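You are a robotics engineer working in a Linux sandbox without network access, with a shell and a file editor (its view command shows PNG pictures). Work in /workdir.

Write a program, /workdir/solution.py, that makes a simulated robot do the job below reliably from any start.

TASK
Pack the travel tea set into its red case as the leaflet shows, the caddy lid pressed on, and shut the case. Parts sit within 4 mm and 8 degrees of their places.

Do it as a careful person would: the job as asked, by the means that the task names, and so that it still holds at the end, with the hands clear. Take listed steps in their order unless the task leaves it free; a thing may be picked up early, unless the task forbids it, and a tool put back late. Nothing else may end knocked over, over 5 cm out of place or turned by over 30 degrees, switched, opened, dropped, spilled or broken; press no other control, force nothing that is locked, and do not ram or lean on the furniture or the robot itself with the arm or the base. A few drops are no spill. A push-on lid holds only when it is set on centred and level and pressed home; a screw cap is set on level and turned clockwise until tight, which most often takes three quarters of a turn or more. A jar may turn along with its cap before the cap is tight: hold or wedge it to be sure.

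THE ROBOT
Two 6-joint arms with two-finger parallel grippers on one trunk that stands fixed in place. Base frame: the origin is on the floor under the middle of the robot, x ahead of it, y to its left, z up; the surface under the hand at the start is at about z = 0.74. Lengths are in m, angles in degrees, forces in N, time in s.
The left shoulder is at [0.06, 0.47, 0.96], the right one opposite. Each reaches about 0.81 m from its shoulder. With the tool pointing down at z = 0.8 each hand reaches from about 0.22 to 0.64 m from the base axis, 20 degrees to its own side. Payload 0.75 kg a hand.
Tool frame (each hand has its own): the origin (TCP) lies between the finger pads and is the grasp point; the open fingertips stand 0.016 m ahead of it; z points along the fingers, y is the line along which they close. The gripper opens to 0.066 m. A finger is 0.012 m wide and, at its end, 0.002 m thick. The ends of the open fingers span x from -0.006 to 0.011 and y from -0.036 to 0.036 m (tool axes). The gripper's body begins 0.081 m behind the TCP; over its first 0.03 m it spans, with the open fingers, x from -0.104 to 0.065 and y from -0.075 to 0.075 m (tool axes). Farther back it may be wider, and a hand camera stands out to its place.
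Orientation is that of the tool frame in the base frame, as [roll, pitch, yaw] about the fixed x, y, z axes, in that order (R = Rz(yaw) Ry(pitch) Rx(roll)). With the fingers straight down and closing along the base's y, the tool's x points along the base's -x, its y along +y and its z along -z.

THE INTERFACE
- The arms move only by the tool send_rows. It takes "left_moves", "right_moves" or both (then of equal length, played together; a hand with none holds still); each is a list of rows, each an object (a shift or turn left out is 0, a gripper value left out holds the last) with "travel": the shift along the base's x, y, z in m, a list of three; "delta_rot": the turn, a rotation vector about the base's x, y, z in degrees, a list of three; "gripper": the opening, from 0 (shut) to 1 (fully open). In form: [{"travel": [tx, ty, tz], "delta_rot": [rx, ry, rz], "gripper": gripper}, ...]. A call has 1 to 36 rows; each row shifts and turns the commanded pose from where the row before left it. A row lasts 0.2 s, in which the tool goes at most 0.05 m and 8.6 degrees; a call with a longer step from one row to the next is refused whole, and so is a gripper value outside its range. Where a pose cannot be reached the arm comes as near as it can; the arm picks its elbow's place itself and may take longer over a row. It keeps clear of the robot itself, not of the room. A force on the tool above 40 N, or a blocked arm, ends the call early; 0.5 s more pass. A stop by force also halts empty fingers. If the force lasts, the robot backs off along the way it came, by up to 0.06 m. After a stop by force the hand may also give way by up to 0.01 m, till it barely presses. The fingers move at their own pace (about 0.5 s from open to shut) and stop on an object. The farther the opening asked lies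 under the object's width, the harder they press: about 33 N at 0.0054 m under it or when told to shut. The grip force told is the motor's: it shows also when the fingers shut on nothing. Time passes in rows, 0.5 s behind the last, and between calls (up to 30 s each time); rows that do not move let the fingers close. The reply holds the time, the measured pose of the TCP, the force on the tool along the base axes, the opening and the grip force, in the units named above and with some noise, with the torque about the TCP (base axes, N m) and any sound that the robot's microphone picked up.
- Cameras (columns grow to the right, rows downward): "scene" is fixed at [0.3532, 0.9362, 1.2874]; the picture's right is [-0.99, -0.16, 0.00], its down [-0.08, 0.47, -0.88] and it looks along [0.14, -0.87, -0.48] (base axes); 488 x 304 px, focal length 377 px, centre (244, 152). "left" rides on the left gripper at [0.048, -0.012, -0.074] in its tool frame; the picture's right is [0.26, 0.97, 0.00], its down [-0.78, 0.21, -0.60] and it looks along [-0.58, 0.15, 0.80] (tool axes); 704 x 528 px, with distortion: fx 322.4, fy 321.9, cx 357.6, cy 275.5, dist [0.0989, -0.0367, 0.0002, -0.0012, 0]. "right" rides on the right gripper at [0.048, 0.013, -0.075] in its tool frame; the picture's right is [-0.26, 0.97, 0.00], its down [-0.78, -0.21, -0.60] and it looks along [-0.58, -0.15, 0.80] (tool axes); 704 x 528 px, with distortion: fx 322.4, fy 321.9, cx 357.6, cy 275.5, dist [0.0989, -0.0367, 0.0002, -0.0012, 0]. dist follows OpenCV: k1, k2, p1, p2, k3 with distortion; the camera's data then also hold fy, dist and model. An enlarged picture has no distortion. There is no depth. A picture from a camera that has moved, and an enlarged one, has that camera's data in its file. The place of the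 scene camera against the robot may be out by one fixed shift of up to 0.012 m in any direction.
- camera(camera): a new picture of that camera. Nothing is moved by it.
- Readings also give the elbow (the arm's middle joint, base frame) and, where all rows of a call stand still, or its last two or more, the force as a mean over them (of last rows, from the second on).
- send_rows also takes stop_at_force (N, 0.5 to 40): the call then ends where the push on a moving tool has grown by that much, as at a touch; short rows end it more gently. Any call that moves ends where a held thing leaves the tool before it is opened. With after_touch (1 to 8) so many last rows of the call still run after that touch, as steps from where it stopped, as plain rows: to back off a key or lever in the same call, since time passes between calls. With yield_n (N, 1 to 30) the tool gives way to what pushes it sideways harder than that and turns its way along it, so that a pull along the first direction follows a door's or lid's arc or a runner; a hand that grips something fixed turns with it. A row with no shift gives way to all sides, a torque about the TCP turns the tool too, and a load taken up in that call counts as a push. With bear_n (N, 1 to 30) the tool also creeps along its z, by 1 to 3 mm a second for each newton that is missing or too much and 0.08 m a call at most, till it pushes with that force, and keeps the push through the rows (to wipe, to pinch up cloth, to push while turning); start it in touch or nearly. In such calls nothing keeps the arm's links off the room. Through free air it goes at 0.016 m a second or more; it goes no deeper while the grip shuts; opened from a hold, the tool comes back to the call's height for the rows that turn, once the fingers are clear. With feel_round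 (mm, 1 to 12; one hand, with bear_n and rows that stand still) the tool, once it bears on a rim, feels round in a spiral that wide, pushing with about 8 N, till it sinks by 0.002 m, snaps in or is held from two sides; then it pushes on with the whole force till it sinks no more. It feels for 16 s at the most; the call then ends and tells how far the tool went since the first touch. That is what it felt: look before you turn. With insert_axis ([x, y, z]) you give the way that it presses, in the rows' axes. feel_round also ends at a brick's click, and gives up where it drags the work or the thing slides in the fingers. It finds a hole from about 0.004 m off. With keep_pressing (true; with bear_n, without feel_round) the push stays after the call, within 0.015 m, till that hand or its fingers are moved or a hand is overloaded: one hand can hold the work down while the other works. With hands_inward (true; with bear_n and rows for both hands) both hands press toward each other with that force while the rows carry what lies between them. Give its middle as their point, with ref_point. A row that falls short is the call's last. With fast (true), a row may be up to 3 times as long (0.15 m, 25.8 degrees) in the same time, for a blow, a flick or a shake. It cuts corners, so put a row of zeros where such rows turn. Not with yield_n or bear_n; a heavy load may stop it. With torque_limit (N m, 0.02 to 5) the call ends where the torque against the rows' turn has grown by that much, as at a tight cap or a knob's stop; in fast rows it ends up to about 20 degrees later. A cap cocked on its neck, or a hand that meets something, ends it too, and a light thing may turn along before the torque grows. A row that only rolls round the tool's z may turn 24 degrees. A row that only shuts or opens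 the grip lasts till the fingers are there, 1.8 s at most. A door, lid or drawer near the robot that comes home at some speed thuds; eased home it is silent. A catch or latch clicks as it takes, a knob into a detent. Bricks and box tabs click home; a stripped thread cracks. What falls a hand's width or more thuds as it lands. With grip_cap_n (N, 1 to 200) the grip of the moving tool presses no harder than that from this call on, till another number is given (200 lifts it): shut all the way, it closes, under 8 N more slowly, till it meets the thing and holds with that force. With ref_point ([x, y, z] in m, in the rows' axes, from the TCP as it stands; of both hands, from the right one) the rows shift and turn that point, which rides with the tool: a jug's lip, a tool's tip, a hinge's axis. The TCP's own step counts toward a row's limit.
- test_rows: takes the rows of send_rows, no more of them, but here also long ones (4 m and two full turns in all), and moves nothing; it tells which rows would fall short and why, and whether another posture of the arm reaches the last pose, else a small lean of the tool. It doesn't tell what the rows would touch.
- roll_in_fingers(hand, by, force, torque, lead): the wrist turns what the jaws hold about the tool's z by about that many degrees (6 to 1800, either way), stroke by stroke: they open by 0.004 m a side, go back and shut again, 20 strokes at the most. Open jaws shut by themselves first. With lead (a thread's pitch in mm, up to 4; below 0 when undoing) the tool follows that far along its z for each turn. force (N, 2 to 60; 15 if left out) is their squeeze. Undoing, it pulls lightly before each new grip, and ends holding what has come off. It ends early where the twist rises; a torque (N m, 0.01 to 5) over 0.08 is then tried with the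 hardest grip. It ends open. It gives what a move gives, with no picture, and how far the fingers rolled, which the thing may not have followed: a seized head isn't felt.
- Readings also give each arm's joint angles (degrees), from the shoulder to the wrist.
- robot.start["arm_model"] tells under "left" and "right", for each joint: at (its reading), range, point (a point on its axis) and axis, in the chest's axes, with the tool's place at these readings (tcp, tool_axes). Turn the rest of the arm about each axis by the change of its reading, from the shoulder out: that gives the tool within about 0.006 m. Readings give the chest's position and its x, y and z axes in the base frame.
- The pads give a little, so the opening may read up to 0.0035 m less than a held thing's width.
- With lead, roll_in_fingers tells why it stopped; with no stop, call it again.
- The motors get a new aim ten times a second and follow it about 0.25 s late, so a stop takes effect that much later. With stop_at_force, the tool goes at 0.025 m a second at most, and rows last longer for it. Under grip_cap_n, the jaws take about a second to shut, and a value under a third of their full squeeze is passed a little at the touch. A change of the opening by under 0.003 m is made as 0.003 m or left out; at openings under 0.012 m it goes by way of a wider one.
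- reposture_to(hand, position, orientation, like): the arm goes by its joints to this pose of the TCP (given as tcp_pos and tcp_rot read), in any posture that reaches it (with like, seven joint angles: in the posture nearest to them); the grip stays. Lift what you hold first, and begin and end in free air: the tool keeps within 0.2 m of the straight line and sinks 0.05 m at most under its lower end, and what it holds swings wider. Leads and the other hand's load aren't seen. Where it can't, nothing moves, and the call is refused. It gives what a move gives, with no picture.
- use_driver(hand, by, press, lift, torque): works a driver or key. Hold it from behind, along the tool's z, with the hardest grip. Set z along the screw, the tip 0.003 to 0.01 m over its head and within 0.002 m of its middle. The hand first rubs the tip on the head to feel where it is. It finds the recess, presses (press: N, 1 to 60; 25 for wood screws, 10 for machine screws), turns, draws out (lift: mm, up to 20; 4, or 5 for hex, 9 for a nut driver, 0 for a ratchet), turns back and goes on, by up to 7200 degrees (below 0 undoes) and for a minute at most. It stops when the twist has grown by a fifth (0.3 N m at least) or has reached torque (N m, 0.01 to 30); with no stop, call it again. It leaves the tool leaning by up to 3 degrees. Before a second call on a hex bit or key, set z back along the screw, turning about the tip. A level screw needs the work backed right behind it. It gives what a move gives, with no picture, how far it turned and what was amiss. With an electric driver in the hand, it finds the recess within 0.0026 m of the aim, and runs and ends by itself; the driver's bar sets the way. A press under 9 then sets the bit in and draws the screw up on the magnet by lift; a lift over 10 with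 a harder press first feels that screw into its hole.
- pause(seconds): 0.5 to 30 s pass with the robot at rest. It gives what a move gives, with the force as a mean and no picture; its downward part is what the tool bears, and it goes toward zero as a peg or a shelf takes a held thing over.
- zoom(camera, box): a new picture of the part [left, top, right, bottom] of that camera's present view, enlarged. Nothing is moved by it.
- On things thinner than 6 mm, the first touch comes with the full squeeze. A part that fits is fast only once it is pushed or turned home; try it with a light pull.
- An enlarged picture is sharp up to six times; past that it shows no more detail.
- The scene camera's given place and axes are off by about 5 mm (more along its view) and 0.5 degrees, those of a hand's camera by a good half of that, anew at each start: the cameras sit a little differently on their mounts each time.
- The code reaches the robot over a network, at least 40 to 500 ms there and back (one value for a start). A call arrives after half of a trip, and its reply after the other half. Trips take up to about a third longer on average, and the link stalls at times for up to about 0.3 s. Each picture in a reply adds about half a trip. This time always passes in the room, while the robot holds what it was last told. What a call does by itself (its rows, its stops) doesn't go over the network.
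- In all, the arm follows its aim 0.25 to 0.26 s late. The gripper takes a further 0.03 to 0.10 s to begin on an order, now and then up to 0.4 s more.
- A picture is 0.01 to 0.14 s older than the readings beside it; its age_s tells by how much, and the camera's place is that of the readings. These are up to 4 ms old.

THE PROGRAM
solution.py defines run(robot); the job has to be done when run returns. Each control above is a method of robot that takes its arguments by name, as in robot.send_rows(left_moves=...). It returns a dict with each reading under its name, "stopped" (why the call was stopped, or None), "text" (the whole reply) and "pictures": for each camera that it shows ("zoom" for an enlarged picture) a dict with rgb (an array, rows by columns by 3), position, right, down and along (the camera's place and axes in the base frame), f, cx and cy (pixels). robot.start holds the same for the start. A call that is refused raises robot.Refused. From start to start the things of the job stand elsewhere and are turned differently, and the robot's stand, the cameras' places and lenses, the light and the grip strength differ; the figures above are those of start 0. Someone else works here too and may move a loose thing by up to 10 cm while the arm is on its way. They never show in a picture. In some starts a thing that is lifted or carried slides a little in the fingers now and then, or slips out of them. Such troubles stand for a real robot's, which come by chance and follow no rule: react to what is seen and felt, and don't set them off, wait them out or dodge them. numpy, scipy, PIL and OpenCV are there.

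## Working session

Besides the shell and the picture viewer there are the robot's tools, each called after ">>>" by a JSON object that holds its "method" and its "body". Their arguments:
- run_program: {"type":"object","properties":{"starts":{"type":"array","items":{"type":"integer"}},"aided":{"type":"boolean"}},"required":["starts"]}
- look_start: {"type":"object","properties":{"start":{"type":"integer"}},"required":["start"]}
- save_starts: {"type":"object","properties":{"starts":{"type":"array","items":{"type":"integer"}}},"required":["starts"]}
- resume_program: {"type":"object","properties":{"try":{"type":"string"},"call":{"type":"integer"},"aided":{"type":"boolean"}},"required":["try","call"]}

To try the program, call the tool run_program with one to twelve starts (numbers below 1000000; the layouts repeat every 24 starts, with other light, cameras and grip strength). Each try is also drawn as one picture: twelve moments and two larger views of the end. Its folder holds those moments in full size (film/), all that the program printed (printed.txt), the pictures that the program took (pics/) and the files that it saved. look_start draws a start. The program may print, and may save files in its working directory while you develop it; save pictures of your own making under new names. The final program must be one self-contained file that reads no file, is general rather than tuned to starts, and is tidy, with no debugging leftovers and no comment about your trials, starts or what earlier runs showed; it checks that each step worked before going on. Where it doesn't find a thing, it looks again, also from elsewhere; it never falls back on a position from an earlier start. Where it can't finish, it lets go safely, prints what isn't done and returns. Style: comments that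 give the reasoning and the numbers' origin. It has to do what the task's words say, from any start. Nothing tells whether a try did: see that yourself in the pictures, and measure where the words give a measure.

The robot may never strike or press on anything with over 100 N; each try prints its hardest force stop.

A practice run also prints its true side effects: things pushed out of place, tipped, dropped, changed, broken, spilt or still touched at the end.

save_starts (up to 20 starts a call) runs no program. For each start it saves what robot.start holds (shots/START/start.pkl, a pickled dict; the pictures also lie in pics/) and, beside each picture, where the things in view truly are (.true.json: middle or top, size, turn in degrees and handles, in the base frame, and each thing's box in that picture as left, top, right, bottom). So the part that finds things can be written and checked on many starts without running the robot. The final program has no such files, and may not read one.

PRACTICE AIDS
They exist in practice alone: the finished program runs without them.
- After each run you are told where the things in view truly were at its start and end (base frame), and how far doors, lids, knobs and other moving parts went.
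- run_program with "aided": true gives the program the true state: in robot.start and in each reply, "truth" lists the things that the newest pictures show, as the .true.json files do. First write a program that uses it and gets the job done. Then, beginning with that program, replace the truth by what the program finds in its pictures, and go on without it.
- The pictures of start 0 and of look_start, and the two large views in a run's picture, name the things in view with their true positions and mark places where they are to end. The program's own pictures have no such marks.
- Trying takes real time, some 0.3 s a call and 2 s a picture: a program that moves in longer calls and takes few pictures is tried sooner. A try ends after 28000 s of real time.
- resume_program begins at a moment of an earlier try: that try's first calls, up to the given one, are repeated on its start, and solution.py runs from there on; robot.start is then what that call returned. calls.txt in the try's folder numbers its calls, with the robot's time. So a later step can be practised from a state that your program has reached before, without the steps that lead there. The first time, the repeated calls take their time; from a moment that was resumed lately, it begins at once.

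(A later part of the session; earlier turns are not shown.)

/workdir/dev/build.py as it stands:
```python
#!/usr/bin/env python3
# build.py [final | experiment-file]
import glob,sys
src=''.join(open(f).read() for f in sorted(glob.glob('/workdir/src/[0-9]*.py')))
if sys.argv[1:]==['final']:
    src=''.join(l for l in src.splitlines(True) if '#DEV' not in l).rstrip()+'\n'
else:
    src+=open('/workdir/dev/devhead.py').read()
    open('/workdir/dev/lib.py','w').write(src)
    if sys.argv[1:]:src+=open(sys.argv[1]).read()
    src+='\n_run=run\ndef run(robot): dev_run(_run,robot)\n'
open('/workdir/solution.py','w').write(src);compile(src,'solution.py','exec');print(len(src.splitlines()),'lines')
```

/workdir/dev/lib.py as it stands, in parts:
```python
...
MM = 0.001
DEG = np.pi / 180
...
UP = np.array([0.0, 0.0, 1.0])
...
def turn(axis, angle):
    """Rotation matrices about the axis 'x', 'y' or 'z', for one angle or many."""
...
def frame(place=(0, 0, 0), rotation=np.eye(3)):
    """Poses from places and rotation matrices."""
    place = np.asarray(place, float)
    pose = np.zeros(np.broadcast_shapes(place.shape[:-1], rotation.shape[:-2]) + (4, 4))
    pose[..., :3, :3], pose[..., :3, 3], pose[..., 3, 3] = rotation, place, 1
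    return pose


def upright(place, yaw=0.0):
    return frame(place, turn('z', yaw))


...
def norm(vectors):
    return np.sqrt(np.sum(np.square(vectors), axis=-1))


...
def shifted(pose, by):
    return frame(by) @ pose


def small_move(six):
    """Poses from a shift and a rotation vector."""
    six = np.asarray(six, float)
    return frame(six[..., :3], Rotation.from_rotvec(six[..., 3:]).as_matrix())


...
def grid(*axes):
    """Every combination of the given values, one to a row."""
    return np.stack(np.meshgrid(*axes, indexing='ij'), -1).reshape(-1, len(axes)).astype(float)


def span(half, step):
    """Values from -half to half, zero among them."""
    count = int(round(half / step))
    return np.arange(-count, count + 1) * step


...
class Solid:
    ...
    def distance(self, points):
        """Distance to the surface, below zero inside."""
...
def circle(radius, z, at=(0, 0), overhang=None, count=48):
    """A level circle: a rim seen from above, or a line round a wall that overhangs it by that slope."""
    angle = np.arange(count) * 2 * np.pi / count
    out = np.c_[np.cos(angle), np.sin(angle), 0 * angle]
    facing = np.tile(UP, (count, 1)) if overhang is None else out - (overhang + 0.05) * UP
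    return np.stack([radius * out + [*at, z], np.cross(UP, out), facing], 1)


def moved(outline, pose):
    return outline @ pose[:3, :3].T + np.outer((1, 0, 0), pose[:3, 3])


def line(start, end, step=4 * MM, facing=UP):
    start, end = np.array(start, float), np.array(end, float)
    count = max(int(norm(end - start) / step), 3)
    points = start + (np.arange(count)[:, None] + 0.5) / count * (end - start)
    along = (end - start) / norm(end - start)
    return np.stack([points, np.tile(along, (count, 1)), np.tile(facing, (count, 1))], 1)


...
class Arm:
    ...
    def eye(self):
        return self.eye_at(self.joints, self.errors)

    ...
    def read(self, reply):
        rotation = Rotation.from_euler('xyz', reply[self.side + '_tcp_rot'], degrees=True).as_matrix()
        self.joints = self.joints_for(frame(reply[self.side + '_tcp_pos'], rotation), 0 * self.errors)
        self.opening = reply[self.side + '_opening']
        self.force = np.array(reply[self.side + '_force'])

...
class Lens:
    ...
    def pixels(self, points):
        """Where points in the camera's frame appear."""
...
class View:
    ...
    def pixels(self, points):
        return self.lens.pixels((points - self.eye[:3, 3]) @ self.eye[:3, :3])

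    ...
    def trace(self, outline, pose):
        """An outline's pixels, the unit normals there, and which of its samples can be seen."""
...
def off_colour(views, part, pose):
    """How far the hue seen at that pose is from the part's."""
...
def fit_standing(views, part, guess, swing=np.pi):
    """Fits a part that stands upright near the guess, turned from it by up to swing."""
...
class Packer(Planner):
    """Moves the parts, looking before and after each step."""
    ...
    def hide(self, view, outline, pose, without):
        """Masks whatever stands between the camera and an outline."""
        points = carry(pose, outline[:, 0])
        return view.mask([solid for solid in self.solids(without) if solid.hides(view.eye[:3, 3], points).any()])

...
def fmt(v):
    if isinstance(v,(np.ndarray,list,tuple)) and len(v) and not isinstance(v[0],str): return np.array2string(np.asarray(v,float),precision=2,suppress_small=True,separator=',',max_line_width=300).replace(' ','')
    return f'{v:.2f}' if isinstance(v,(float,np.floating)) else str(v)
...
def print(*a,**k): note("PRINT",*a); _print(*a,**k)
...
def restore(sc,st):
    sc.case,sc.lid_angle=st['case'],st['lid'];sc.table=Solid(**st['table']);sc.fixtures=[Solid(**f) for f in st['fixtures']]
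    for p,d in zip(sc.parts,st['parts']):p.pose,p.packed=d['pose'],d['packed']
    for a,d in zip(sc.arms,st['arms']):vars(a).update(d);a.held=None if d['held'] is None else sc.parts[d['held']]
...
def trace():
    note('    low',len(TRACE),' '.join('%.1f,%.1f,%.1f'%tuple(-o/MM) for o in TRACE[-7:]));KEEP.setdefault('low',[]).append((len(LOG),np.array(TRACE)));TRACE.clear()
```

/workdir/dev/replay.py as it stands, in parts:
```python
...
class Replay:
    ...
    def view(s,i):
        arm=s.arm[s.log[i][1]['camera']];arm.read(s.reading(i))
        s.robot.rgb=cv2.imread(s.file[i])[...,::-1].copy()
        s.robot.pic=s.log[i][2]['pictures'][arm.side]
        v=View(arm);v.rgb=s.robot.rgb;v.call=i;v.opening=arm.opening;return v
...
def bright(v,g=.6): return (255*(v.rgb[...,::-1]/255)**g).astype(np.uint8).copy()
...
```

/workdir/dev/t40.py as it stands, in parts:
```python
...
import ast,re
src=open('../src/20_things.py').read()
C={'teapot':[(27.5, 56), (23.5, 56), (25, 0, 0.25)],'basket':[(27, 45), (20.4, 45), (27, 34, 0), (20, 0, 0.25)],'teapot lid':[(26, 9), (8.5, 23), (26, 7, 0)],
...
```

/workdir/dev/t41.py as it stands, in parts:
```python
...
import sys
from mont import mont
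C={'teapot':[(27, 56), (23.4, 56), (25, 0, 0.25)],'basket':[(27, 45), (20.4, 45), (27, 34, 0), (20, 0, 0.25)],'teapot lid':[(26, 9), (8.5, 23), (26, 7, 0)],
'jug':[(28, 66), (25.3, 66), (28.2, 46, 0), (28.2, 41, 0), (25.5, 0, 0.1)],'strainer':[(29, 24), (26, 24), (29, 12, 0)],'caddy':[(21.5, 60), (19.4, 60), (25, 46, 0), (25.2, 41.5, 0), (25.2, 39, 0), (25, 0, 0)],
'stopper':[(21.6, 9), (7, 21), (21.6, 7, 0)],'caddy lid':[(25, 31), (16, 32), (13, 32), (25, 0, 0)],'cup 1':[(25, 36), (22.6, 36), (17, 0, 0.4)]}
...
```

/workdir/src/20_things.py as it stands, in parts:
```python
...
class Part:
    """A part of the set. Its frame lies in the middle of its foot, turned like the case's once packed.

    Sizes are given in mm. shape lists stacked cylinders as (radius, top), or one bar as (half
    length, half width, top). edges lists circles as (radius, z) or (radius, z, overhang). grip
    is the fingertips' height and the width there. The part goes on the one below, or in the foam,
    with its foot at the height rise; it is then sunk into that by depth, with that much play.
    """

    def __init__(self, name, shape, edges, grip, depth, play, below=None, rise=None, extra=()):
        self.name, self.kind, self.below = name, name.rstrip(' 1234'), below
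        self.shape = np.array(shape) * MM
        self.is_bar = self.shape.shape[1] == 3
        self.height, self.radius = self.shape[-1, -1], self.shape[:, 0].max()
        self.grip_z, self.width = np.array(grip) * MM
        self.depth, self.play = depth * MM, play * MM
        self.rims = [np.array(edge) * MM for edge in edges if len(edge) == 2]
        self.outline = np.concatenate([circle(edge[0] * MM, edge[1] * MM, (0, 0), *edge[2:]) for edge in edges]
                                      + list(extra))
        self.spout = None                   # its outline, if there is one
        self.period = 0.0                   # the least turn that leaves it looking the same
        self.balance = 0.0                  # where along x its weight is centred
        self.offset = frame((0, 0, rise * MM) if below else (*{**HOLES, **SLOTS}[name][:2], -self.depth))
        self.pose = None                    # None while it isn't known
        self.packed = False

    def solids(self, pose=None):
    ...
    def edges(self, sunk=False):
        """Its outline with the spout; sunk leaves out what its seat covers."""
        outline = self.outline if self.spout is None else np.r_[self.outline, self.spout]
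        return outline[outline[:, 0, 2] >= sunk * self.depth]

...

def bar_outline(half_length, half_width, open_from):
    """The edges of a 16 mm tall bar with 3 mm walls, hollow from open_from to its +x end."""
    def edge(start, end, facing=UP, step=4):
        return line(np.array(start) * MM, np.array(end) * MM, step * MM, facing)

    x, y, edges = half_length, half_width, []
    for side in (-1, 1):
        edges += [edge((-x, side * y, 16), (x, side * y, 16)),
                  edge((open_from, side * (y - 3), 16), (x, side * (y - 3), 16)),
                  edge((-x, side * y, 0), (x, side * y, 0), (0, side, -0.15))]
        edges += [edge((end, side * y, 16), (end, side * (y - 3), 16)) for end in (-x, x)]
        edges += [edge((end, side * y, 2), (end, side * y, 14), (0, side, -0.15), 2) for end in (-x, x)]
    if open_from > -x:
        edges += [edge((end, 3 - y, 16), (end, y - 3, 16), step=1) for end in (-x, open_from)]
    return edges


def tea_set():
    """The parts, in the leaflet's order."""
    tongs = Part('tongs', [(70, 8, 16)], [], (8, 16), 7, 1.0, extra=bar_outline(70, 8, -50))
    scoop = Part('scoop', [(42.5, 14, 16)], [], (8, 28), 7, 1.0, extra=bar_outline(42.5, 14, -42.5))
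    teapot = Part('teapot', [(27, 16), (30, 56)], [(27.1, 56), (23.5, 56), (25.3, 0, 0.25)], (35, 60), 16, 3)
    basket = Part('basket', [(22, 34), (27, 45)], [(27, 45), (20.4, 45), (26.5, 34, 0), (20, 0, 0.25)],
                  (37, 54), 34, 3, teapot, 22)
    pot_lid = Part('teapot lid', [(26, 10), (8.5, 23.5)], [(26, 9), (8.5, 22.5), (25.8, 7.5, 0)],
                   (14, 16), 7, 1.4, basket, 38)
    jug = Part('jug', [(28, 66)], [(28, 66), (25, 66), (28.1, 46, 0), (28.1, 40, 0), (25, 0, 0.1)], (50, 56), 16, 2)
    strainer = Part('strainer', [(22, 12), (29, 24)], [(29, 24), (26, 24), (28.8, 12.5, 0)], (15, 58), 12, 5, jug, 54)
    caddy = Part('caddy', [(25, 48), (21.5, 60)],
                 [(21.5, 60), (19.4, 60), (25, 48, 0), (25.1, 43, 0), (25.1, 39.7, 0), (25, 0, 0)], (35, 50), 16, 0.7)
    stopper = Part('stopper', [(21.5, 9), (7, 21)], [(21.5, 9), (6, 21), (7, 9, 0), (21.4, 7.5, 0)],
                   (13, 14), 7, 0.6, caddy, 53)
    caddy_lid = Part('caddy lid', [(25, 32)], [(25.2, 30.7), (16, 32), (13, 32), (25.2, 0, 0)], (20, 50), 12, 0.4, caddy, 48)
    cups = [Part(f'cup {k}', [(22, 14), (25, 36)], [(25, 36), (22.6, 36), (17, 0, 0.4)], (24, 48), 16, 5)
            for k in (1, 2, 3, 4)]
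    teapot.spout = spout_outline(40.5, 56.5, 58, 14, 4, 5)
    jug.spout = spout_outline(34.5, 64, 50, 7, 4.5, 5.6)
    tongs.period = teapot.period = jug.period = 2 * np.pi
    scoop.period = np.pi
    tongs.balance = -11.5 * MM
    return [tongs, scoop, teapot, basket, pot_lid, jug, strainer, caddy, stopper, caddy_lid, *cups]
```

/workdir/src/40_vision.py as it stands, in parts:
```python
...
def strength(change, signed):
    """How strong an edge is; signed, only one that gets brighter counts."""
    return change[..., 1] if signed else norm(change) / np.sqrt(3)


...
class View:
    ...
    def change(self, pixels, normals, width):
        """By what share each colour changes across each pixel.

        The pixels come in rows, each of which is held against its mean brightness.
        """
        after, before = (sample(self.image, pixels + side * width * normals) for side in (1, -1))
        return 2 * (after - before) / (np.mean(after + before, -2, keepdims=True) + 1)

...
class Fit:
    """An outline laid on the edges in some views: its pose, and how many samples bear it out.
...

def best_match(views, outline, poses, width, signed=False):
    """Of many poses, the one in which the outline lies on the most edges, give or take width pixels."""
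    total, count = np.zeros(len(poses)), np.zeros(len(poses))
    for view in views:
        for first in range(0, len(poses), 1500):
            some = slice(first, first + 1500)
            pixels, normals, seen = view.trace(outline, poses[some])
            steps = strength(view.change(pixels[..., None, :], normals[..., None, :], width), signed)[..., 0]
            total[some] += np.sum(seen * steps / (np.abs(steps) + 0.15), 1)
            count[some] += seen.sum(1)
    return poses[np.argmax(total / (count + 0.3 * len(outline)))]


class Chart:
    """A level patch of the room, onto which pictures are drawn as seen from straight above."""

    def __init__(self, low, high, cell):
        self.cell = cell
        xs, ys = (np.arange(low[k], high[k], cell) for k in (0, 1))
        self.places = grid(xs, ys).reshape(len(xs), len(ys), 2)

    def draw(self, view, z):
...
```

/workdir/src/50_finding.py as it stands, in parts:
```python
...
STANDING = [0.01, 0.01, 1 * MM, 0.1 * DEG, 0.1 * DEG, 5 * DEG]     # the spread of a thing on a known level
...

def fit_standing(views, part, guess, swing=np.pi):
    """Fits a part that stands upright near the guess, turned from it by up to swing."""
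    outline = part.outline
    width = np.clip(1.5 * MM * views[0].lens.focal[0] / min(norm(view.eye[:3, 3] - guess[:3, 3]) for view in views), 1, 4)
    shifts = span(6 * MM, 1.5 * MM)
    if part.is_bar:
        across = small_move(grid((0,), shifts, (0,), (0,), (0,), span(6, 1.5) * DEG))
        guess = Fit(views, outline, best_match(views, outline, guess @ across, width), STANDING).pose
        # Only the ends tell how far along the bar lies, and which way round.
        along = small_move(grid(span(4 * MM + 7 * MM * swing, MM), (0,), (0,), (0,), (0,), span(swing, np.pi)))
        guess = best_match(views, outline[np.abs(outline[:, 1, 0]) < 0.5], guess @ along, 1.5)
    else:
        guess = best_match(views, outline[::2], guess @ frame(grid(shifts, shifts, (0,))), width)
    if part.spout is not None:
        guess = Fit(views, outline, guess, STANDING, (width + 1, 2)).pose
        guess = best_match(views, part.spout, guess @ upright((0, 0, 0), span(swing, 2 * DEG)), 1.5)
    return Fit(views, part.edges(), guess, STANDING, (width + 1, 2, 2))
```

View /workdir/dev/m.png

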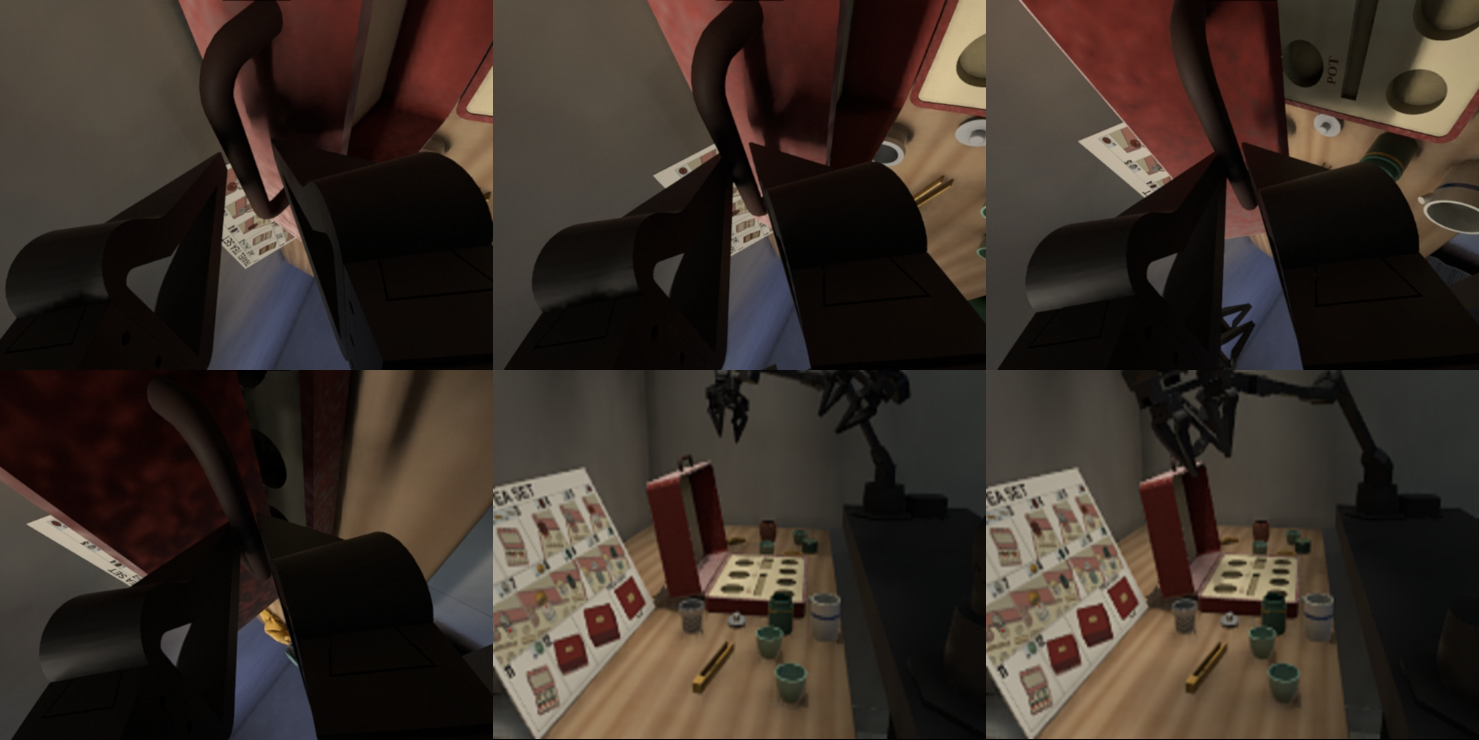

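```bash
cd /workdir
cd dev && cat > t45.py <<'E'
from replay import *
import collections
rng=np.random.default_rng(0);S=collections.defaultdict(list)
for run,skip in(('018_start7','scoop'),('018_start10','basket'),('019_start1','x'),('013_start4','x'),('017_start4','x')):
    R=Replay(run);sc=R.scene
    for c in R.calls:
        if c<76 or c not in R.keep['snap'] or (run=='019_start1' and c>290):continue
        try:restore(sc,R.keep['snap'][c])
        except Exception as e:continue
        v=R.view(c)
        for part in sc.parts:
            if part.pose is None or part.packed or part is v.arm.held or part.name==skip or part.pose[2,3]>.75:continue
            for kind in('T','F'):
                pose=part.pose
                if kind=='F':
                    a=rng.uniform(0,7);pose=shifted(pose,rng.uniform(.03,.1)*np.array([np.cos(a),np.sin(a),0]))
                    if min(s.distance(pose[:3,3]+.01*UP) for s in sc.solids([part]))<.03:continue
                ray=v.eye[:3,3]-pose[:3,3]-part.height*UP
                if norm(ray)>.3 or ray[2]<.4*norm(ray):continue
                Packer.hide(sc,v,part.outline,pose,[part])
                if v.trace(part.outline,pose)[2].mean()<.4:continue
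                f=fit_standing([v],part,pose,12*DEG)
                S[part.kind,kind].append((f.share,off_colour([v],part,f.pose)))
for k in sorted(S):
    a=np.array(S[k]);print(k,len(a),'share',fmt(np.percentile(a[:,0],[0,5,50,95,100])),'hue',fmt(np.percentile(a[:,1],[0,5,50,95,100])))
E
time python3 t45.py; for r in 018_start7 018_start10 019_start1 019_start4; do grep taken ../runs/$r/notes.txt | awk '{printf "%s ", $NF}'; echo; done
```

```text
('basket', 'F') 7 share [0.04,0.05,0.11,0.16,0.17] hue [0.18,0.19,0.23,0.29,0.3]
('basket', 'T') 11 share [0.73,0.74,0.85,0.99,1.] hue [0.02,0.02,0.03,0.05,0.05]
('caddy', 'F') 4 share [0.07,0.08,0.17,0.19,0.2] hue [0.12,0.15,0.34,0.35,0.35]
('caddy', 'T') 18 share [0.47,0.61,0.82,0.89,0.94] hue [0.03,0.03,0.09,0.13,0.16]
('caddy lid', 'F') 18 share [0.,0.01,0.1,0.2,0.23] hue [0.2,0.26,0.31,0.33,0.33]
('caddy lid', 'T') 16 share [0.89,0.9,0.98,1.,1.] hue [0.06,0.09,0.18,0.23,0.24]
('cup', 'F') 30 share [0.04,0.05,0.12,0.25,0.38] hue [0.04,0.17,0.35,0.39,0.4]
('cup', 'T') 54 share [0.33,0.36,0.83,1.,1.] hue [0.01,0.02,0.08,0.1,0.19]
('jug', 'F') 12 share [0.05,0.06,0.12,0.26,0.3] hue [0.1,0.11,0.17,0.38,0.58]
('jug', 'T') 22 share [0.72,0.72,0.84,0.93,0.94] hue [0.01,0.01,0.02,0.05,0.08]
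('scoop', 'F') 14 share [0.03,0.09,0.22,0.34,0.36] hue [0.21,0.23,0.26,0.32,0.33]
('scoop', 'T') 19 share [0.38,0.51,0.77,1.,1.] hue [0.,0.01,0.02,0.07,0.07]
('stopper', 'F') 18 share [0.,0.03,0.1,0.18,0.24] hue [0.17,0.19,0.25,0.28,0.28]
('stopper', 'T') 31 share [0.7,0.72,0.79,1.,1.] hue [0.01,0.01,0.03,0.04,0.09]
('strainer', 'F') 10 share [0.,0.02,0.07,0.25,0.27] hue [0.32,0.32,0.35,0.43,0.44]
('strainer', 'T') 16 share [0.68,0.71,0.9,0.99,0.99] hue [0.01,0.01,0.08,0.14,0.14]
('teapot', 'F') 14 share [0.03,0.05,0.14,0.28,0.28] hue [0.12,0.16,0.22,0.31,0.44]
('teapot', 'T') 17 share [0.67,0.67,0.77,0.91,0.94] hue [0.01,0.03,0.09,0.18,0.21]
('teapot lid', 'F') 11 share [0.,0.02,0.09,0.23,0.29] hue [0.17,0.17,0.17,0.19,0.19]
('teapot lid', 'T') 13 share [0.6,0.61,0.93,0.97,0.97] hue [0.02,0.02,0.04,0.09,0.11]
('tongs', 'F') 17 share [0.03,0.03,0.16,0.45,0.82] hue [0.02,0.09,0.14,0.19,0.19]
('tongs', 'T') 24 share [0.56,0.73,0.84,0.98,0.99] hue [0.02,0.04,0.16,0.22,0.23]
0.59 0.46 0.43 0.41 0.38 0.37 0.36 0.34 0.31 0.30 0.29 0.29 0.28 0.18 
0.67 0.55 0.54 0.53 0.50 0.47 0.42 0.37 0.36 0.35 0.33 0.29 0.27 0.24 
0.68 0.53 0.49 0.46 0.41 0.39 0.38 0.37 0.36 0.36 0.34 0.30 0.30 0.17 
0.66 0.54 0.50 0.47 0.46 0.39 0.37 0.35 0.34 0.33 0.33 0.32 0.30 0.30 
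real	0m14.110s
user	0m13.438s
sys	0m0.433s
```

```bash
cd /workdir/dev && python3 - <<'E'
s=open('t45.py').read()
s=s.replace("S[part.kind,kind].append(","""
                if kind=='T' and f.share<.58:
                    p=v.pixels(f.pose[:3,3]+part.height/2*UP);z=2.2
                    im=cv2.warpAffine(bright(v),np.float32([[z,0,150-z*p[0]],[0,z,150-z*p[1]]]),(300,300),flags=cv2.INTER_CUBIC)
                    px,_,seen=v.trace(part.edges(),f.pose)
                    for q in (px[seen]-p)*z+150:cv2.circle(im,tuple(np.int32(np.round(q))),1,(0,0,255),-1)
                    cv2.putText(im,f'{run} {c} {f.share:.2f}',(3,14),0,.5,(0,255,255));ims.append(im)
                S[part.kind,kind].append(""").replace("rng=","ims=[];rng=",1)
s=s[:s.index('for k in sorted')]+"from mont import mont\nmont(ims,'m.png',5)\n"
open('t46.py','w').write(s)
E
python3 t46.py; grep -h taken ../runs/01[89]*/notes.txt | awk '$NF<0.3' | cut -d' ' -f3- | tr '\n' ';'
```

```text
cup 0.29 ;strainer 0.27 ;cup 0.24 ;cup 0.29 ;tongs 0.29 ;cup 0.28 ;teapot 0.18 ;teapot lid 0.17 ;
```

View /workdir/dev/m.png

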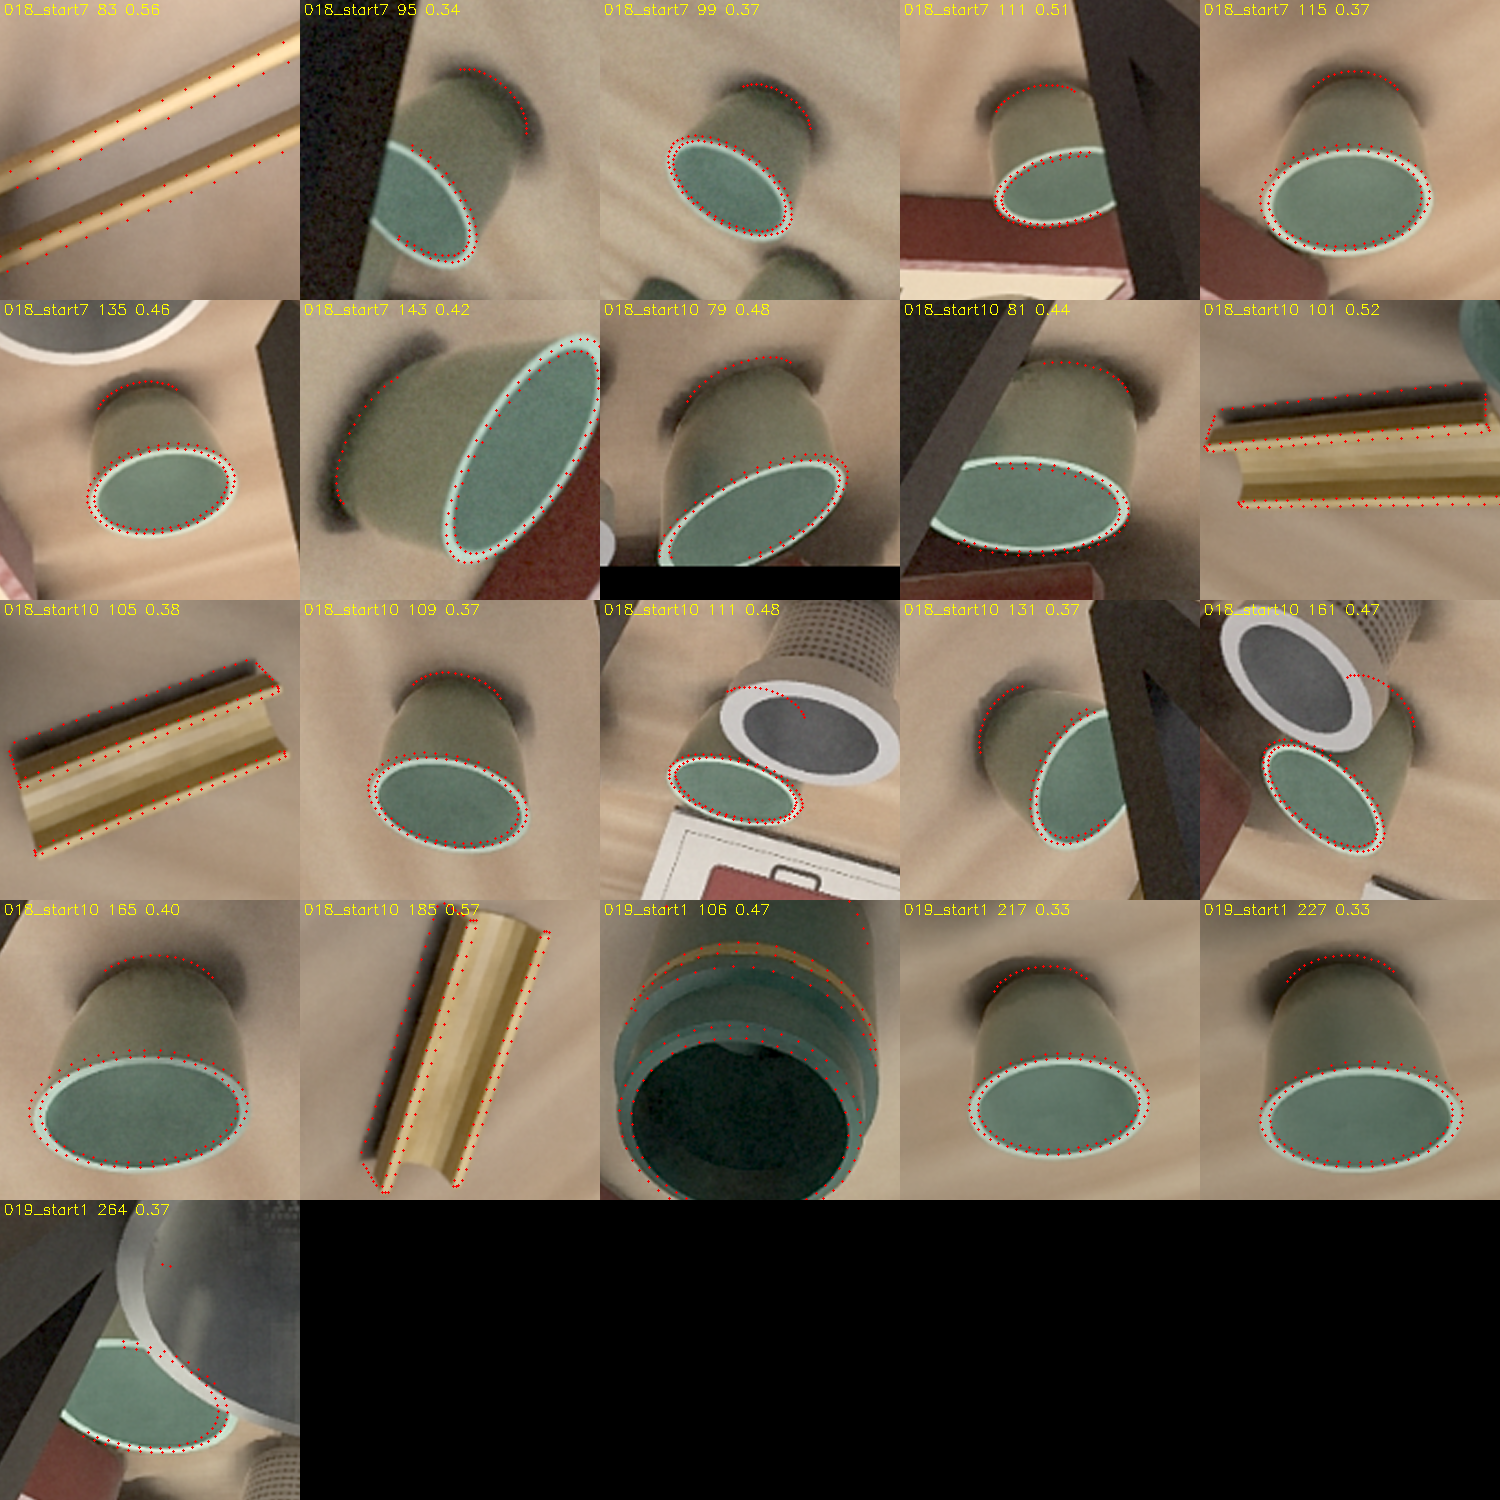

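```bash
cd /workdir && python3 - <<'E'
p='src/20_things.py';s=open(p).read()
a=s.index('def bar_outline');b=s.index('def tea_set')
s=s[:a]+'''def edge(start, end, facing=UP, step=4):
    return line(np.array(start) * MM, np.array(end) * MM, step * MM, facing)


def tongs_outline():
    """Two arms, 3 mm thick and 16 mm tall, joined by a block at the -x end."""
    edges = [edge((end, -5, 16), (end, 5, 16), step=1) for end in (-70, -50)]
    for side in (-1, 1):
        outward = (0, side, -0.15)
        edges += [edge((-70, side * 8, 16), (70, side * 8, 16)), edge((-50, side * 5, 16), (70, side * 5, 16)),
                  edge((-70, side * 8, 0), (70, side * 8, 0), outward)]
        edges += [edge((end, side * 8, 16), (end, side * 5, 16)) for end in (-70, 70)]
        edges += [edge((end, side * 8, 2), (end, side * 8, 14), outward, 2) for end in (-70, 70)]
    return edges


def scoop_outline():
    """Half a pipe with a 3 mm wall, open upward."""
    edges = [edge((-42.5, y, 16), (42.5, y, 16)) for y in (-14, -11, 11, 14)]
    for end in (-1, 1):
        face = frame(np.array([end * 42.5, 0, 14]) * MM, turn('y', end * np.pi / 2))
        inner, outer = (moved(circle(radius * MM, 0, count=28), face) for radius in (11, 14))
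        inner[:, 2] = UP
        edges += [ring[ring[:, 0, 2] < 15 * MM] for ring in (inner, outer)]
    return edges


'''+s[b:]
s=s.replace("extra=bar_outline(70, 8, -50)","extra=tongs_outline()").replace("extra=bar_outline(42.5, 14, -42.5)","extra=scoop_outline()")
s=s.replace("[(25, 36), (22.6, 36), (17, 0, 0.4)]","[(25, 36), (22.5, 36)]")
s=s.replace("self.rims = [np.array(edge) * MM for edge in edges if len(edge) == 2]","self.rims = [np.array(ring) * MM for ring in rings if len(ring) == 2]")
s=s.replace("circle(edge[0] * MM, edge[1] * MM, (0, 0), *edge[2:]) for edge in edges]","circle(ring[0] * MM, ring[1] * MM, (0, 0), *ring[2:]) for ring in rings]")
s=s.replace("def __init__(self, name, shape, edges, grip","def __init__(self, name, shape, rings, grip").replace("top). edges lists circles","top). rings lists circles")
open(p,'w').write(s)

p='src/40_vision.py';s=open(p).read()
a=s.index('def best_match');b=s.index('class Chart')
s=s[:a]+'''def ranked(views, outline, poses, width):
    """Many poses, first those in which the outline lies on the most edges, give or take width pixels."""
    total, count = np.zeros(len(poses)), np.zeros(len(poses))
    for view in views:
        for first in range(0, len(poses), 1500):
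            some = slice(first, first + 1500)
            pixels, normals, seen = view.trace(outline, poses[some])
            steps = strength(view.change(pixels[..., None, :], normals[..., None, :], width), False)[..., 0]
            total[some] += np.sum(seen * steps / (steps + 0.15), 1)
            count[some] += seen.sum(1)
    return poses[np.argsort(-total / (count + 0.3 * len(outline)))]


def locate(views, outline, poses, width, spread):
    """The best fit from any of the likeliest poses; a single start may take a rim's one side for the other."""
    fits = []
    for guess in ranked(views, outline[::2], poses, width)[:1 + 11 // len(views)]:
        fits.append(Fit(views, outline, guess, spread, (width + 1.5, 2.5, 2)))
        if fits[-1].share > 0.8:
            break
    return max(fits, key=lambda fit: fit.hits)


'''+s[b:]
open(p,'w').write(s)

p='src/50_finding.py';s=open(p).read()
a=s.index('def fit_standing')
s=s[:a]+'''def fit_standing(views, part, guess, swing=np.pi):
    """Fits a part that stands upright near the guess, turned from it by up to swing."""
    outline = part.outline
    nearest = min(norm(view.eye[:3, 3] - guess[:3, 3]) for view in views)
    width = np.clip(1.5 * MM * views[0].lens.focal[0] / nearest, 1, 4)
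    shifts = span(6 * MM, 1.5 * MM)
    if part.is_bar:
        across = small_move(grid((0,), shifts, (0,), (0,), (0,), span(6, 1.5) * DEG))
        guess = locate(views, outline, guess @ across, width, STANDING).pose
        # Only the ends tell how far along the bar lies, and which way round.
        along = small_move(grid(span(6 * MM + 7 * MM * swing, MM), (0,), (0,), (0,), (0,), span(swing, np.pi)))
        guess = ranked(views, outline[np.abs(outline[:, 1, 0]) < 0.5], guess @ along, 1.5)[0]
    else:
        guess = locate(views, outline, guess @ frame(grid(shifts, shifts, (0,))), width, STANDING).pose
    if part.spout is not None:
        guess = ranked(views, part.spout, guess @ upright((0, 0, 0), span(swing, 2 * DEG)), 1.5)[0]
    return Fit(views, part.edges(), guess, STANDING, (3, 2))
'''
open(p,'w').write(s)
E
python3 dev/build.py && cd dev && python3 t45.py | grep "'T'\|cup\|scoop" | cut -c1-70 && python3 t46.py
```

```text
1651 lines
('basket', 'T') 11 share [0.74,0.74,0.85,0.99,1.] hue [0.02,0.02,0.03,
('caddy', 'T') 18 share [0.54,0.63,0.81,0.89,0.93] hue [0.02,0.03,0.09
('caddy lid', 'T') 16 share [0.89,0.9,0.98,1.,1.] hue [0.06,0.09,0.18,
('cup', 'F') 40 share [0.,0.05,0.13,0.35,0.5] hue [0.18,0.3,0.35,0.39,
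('cup', 'T') 58 share [0.56,0.72,0.9,1.,1.] hue [0.01,0.02,0.08,0.1,0.
('jug', 'T') 22 share [0.71,0.75,0.84,0.94,0.94] hue [0.01,0.01,0.02,0
('scoop', 'F') 14 share [0.09,0.09,0.2,0.33,0.38] hue [0.21,0.22,0.26,
('scoop', 'T') 20 share [0.53,0.54,0.85,0.96,0.96] hue [0.,0.01,0.02,0
('stopper', 'T') 31 share [0.7,0.73,0.77,1.,1.] hue [0.01,0.01,0.03,0.
('strainer', 'T') 16 share [0.69,0.71,0.9,0.99,1.] hue [0.01,0.01,0.08
('teapot', 'T') 17 share [0.68,0.68,0.78,0.85,0.91] hue [0.01,0.03,0.0
('teapot lid', 'T') 13 share [0.63,0.65,0.92,0.97,0.97] hue [0.02,0.02
('tongs', 'T') 24 share [0.66,0.74,0.84,0.98,0.99] hue [0.02,0.04,0.16
```

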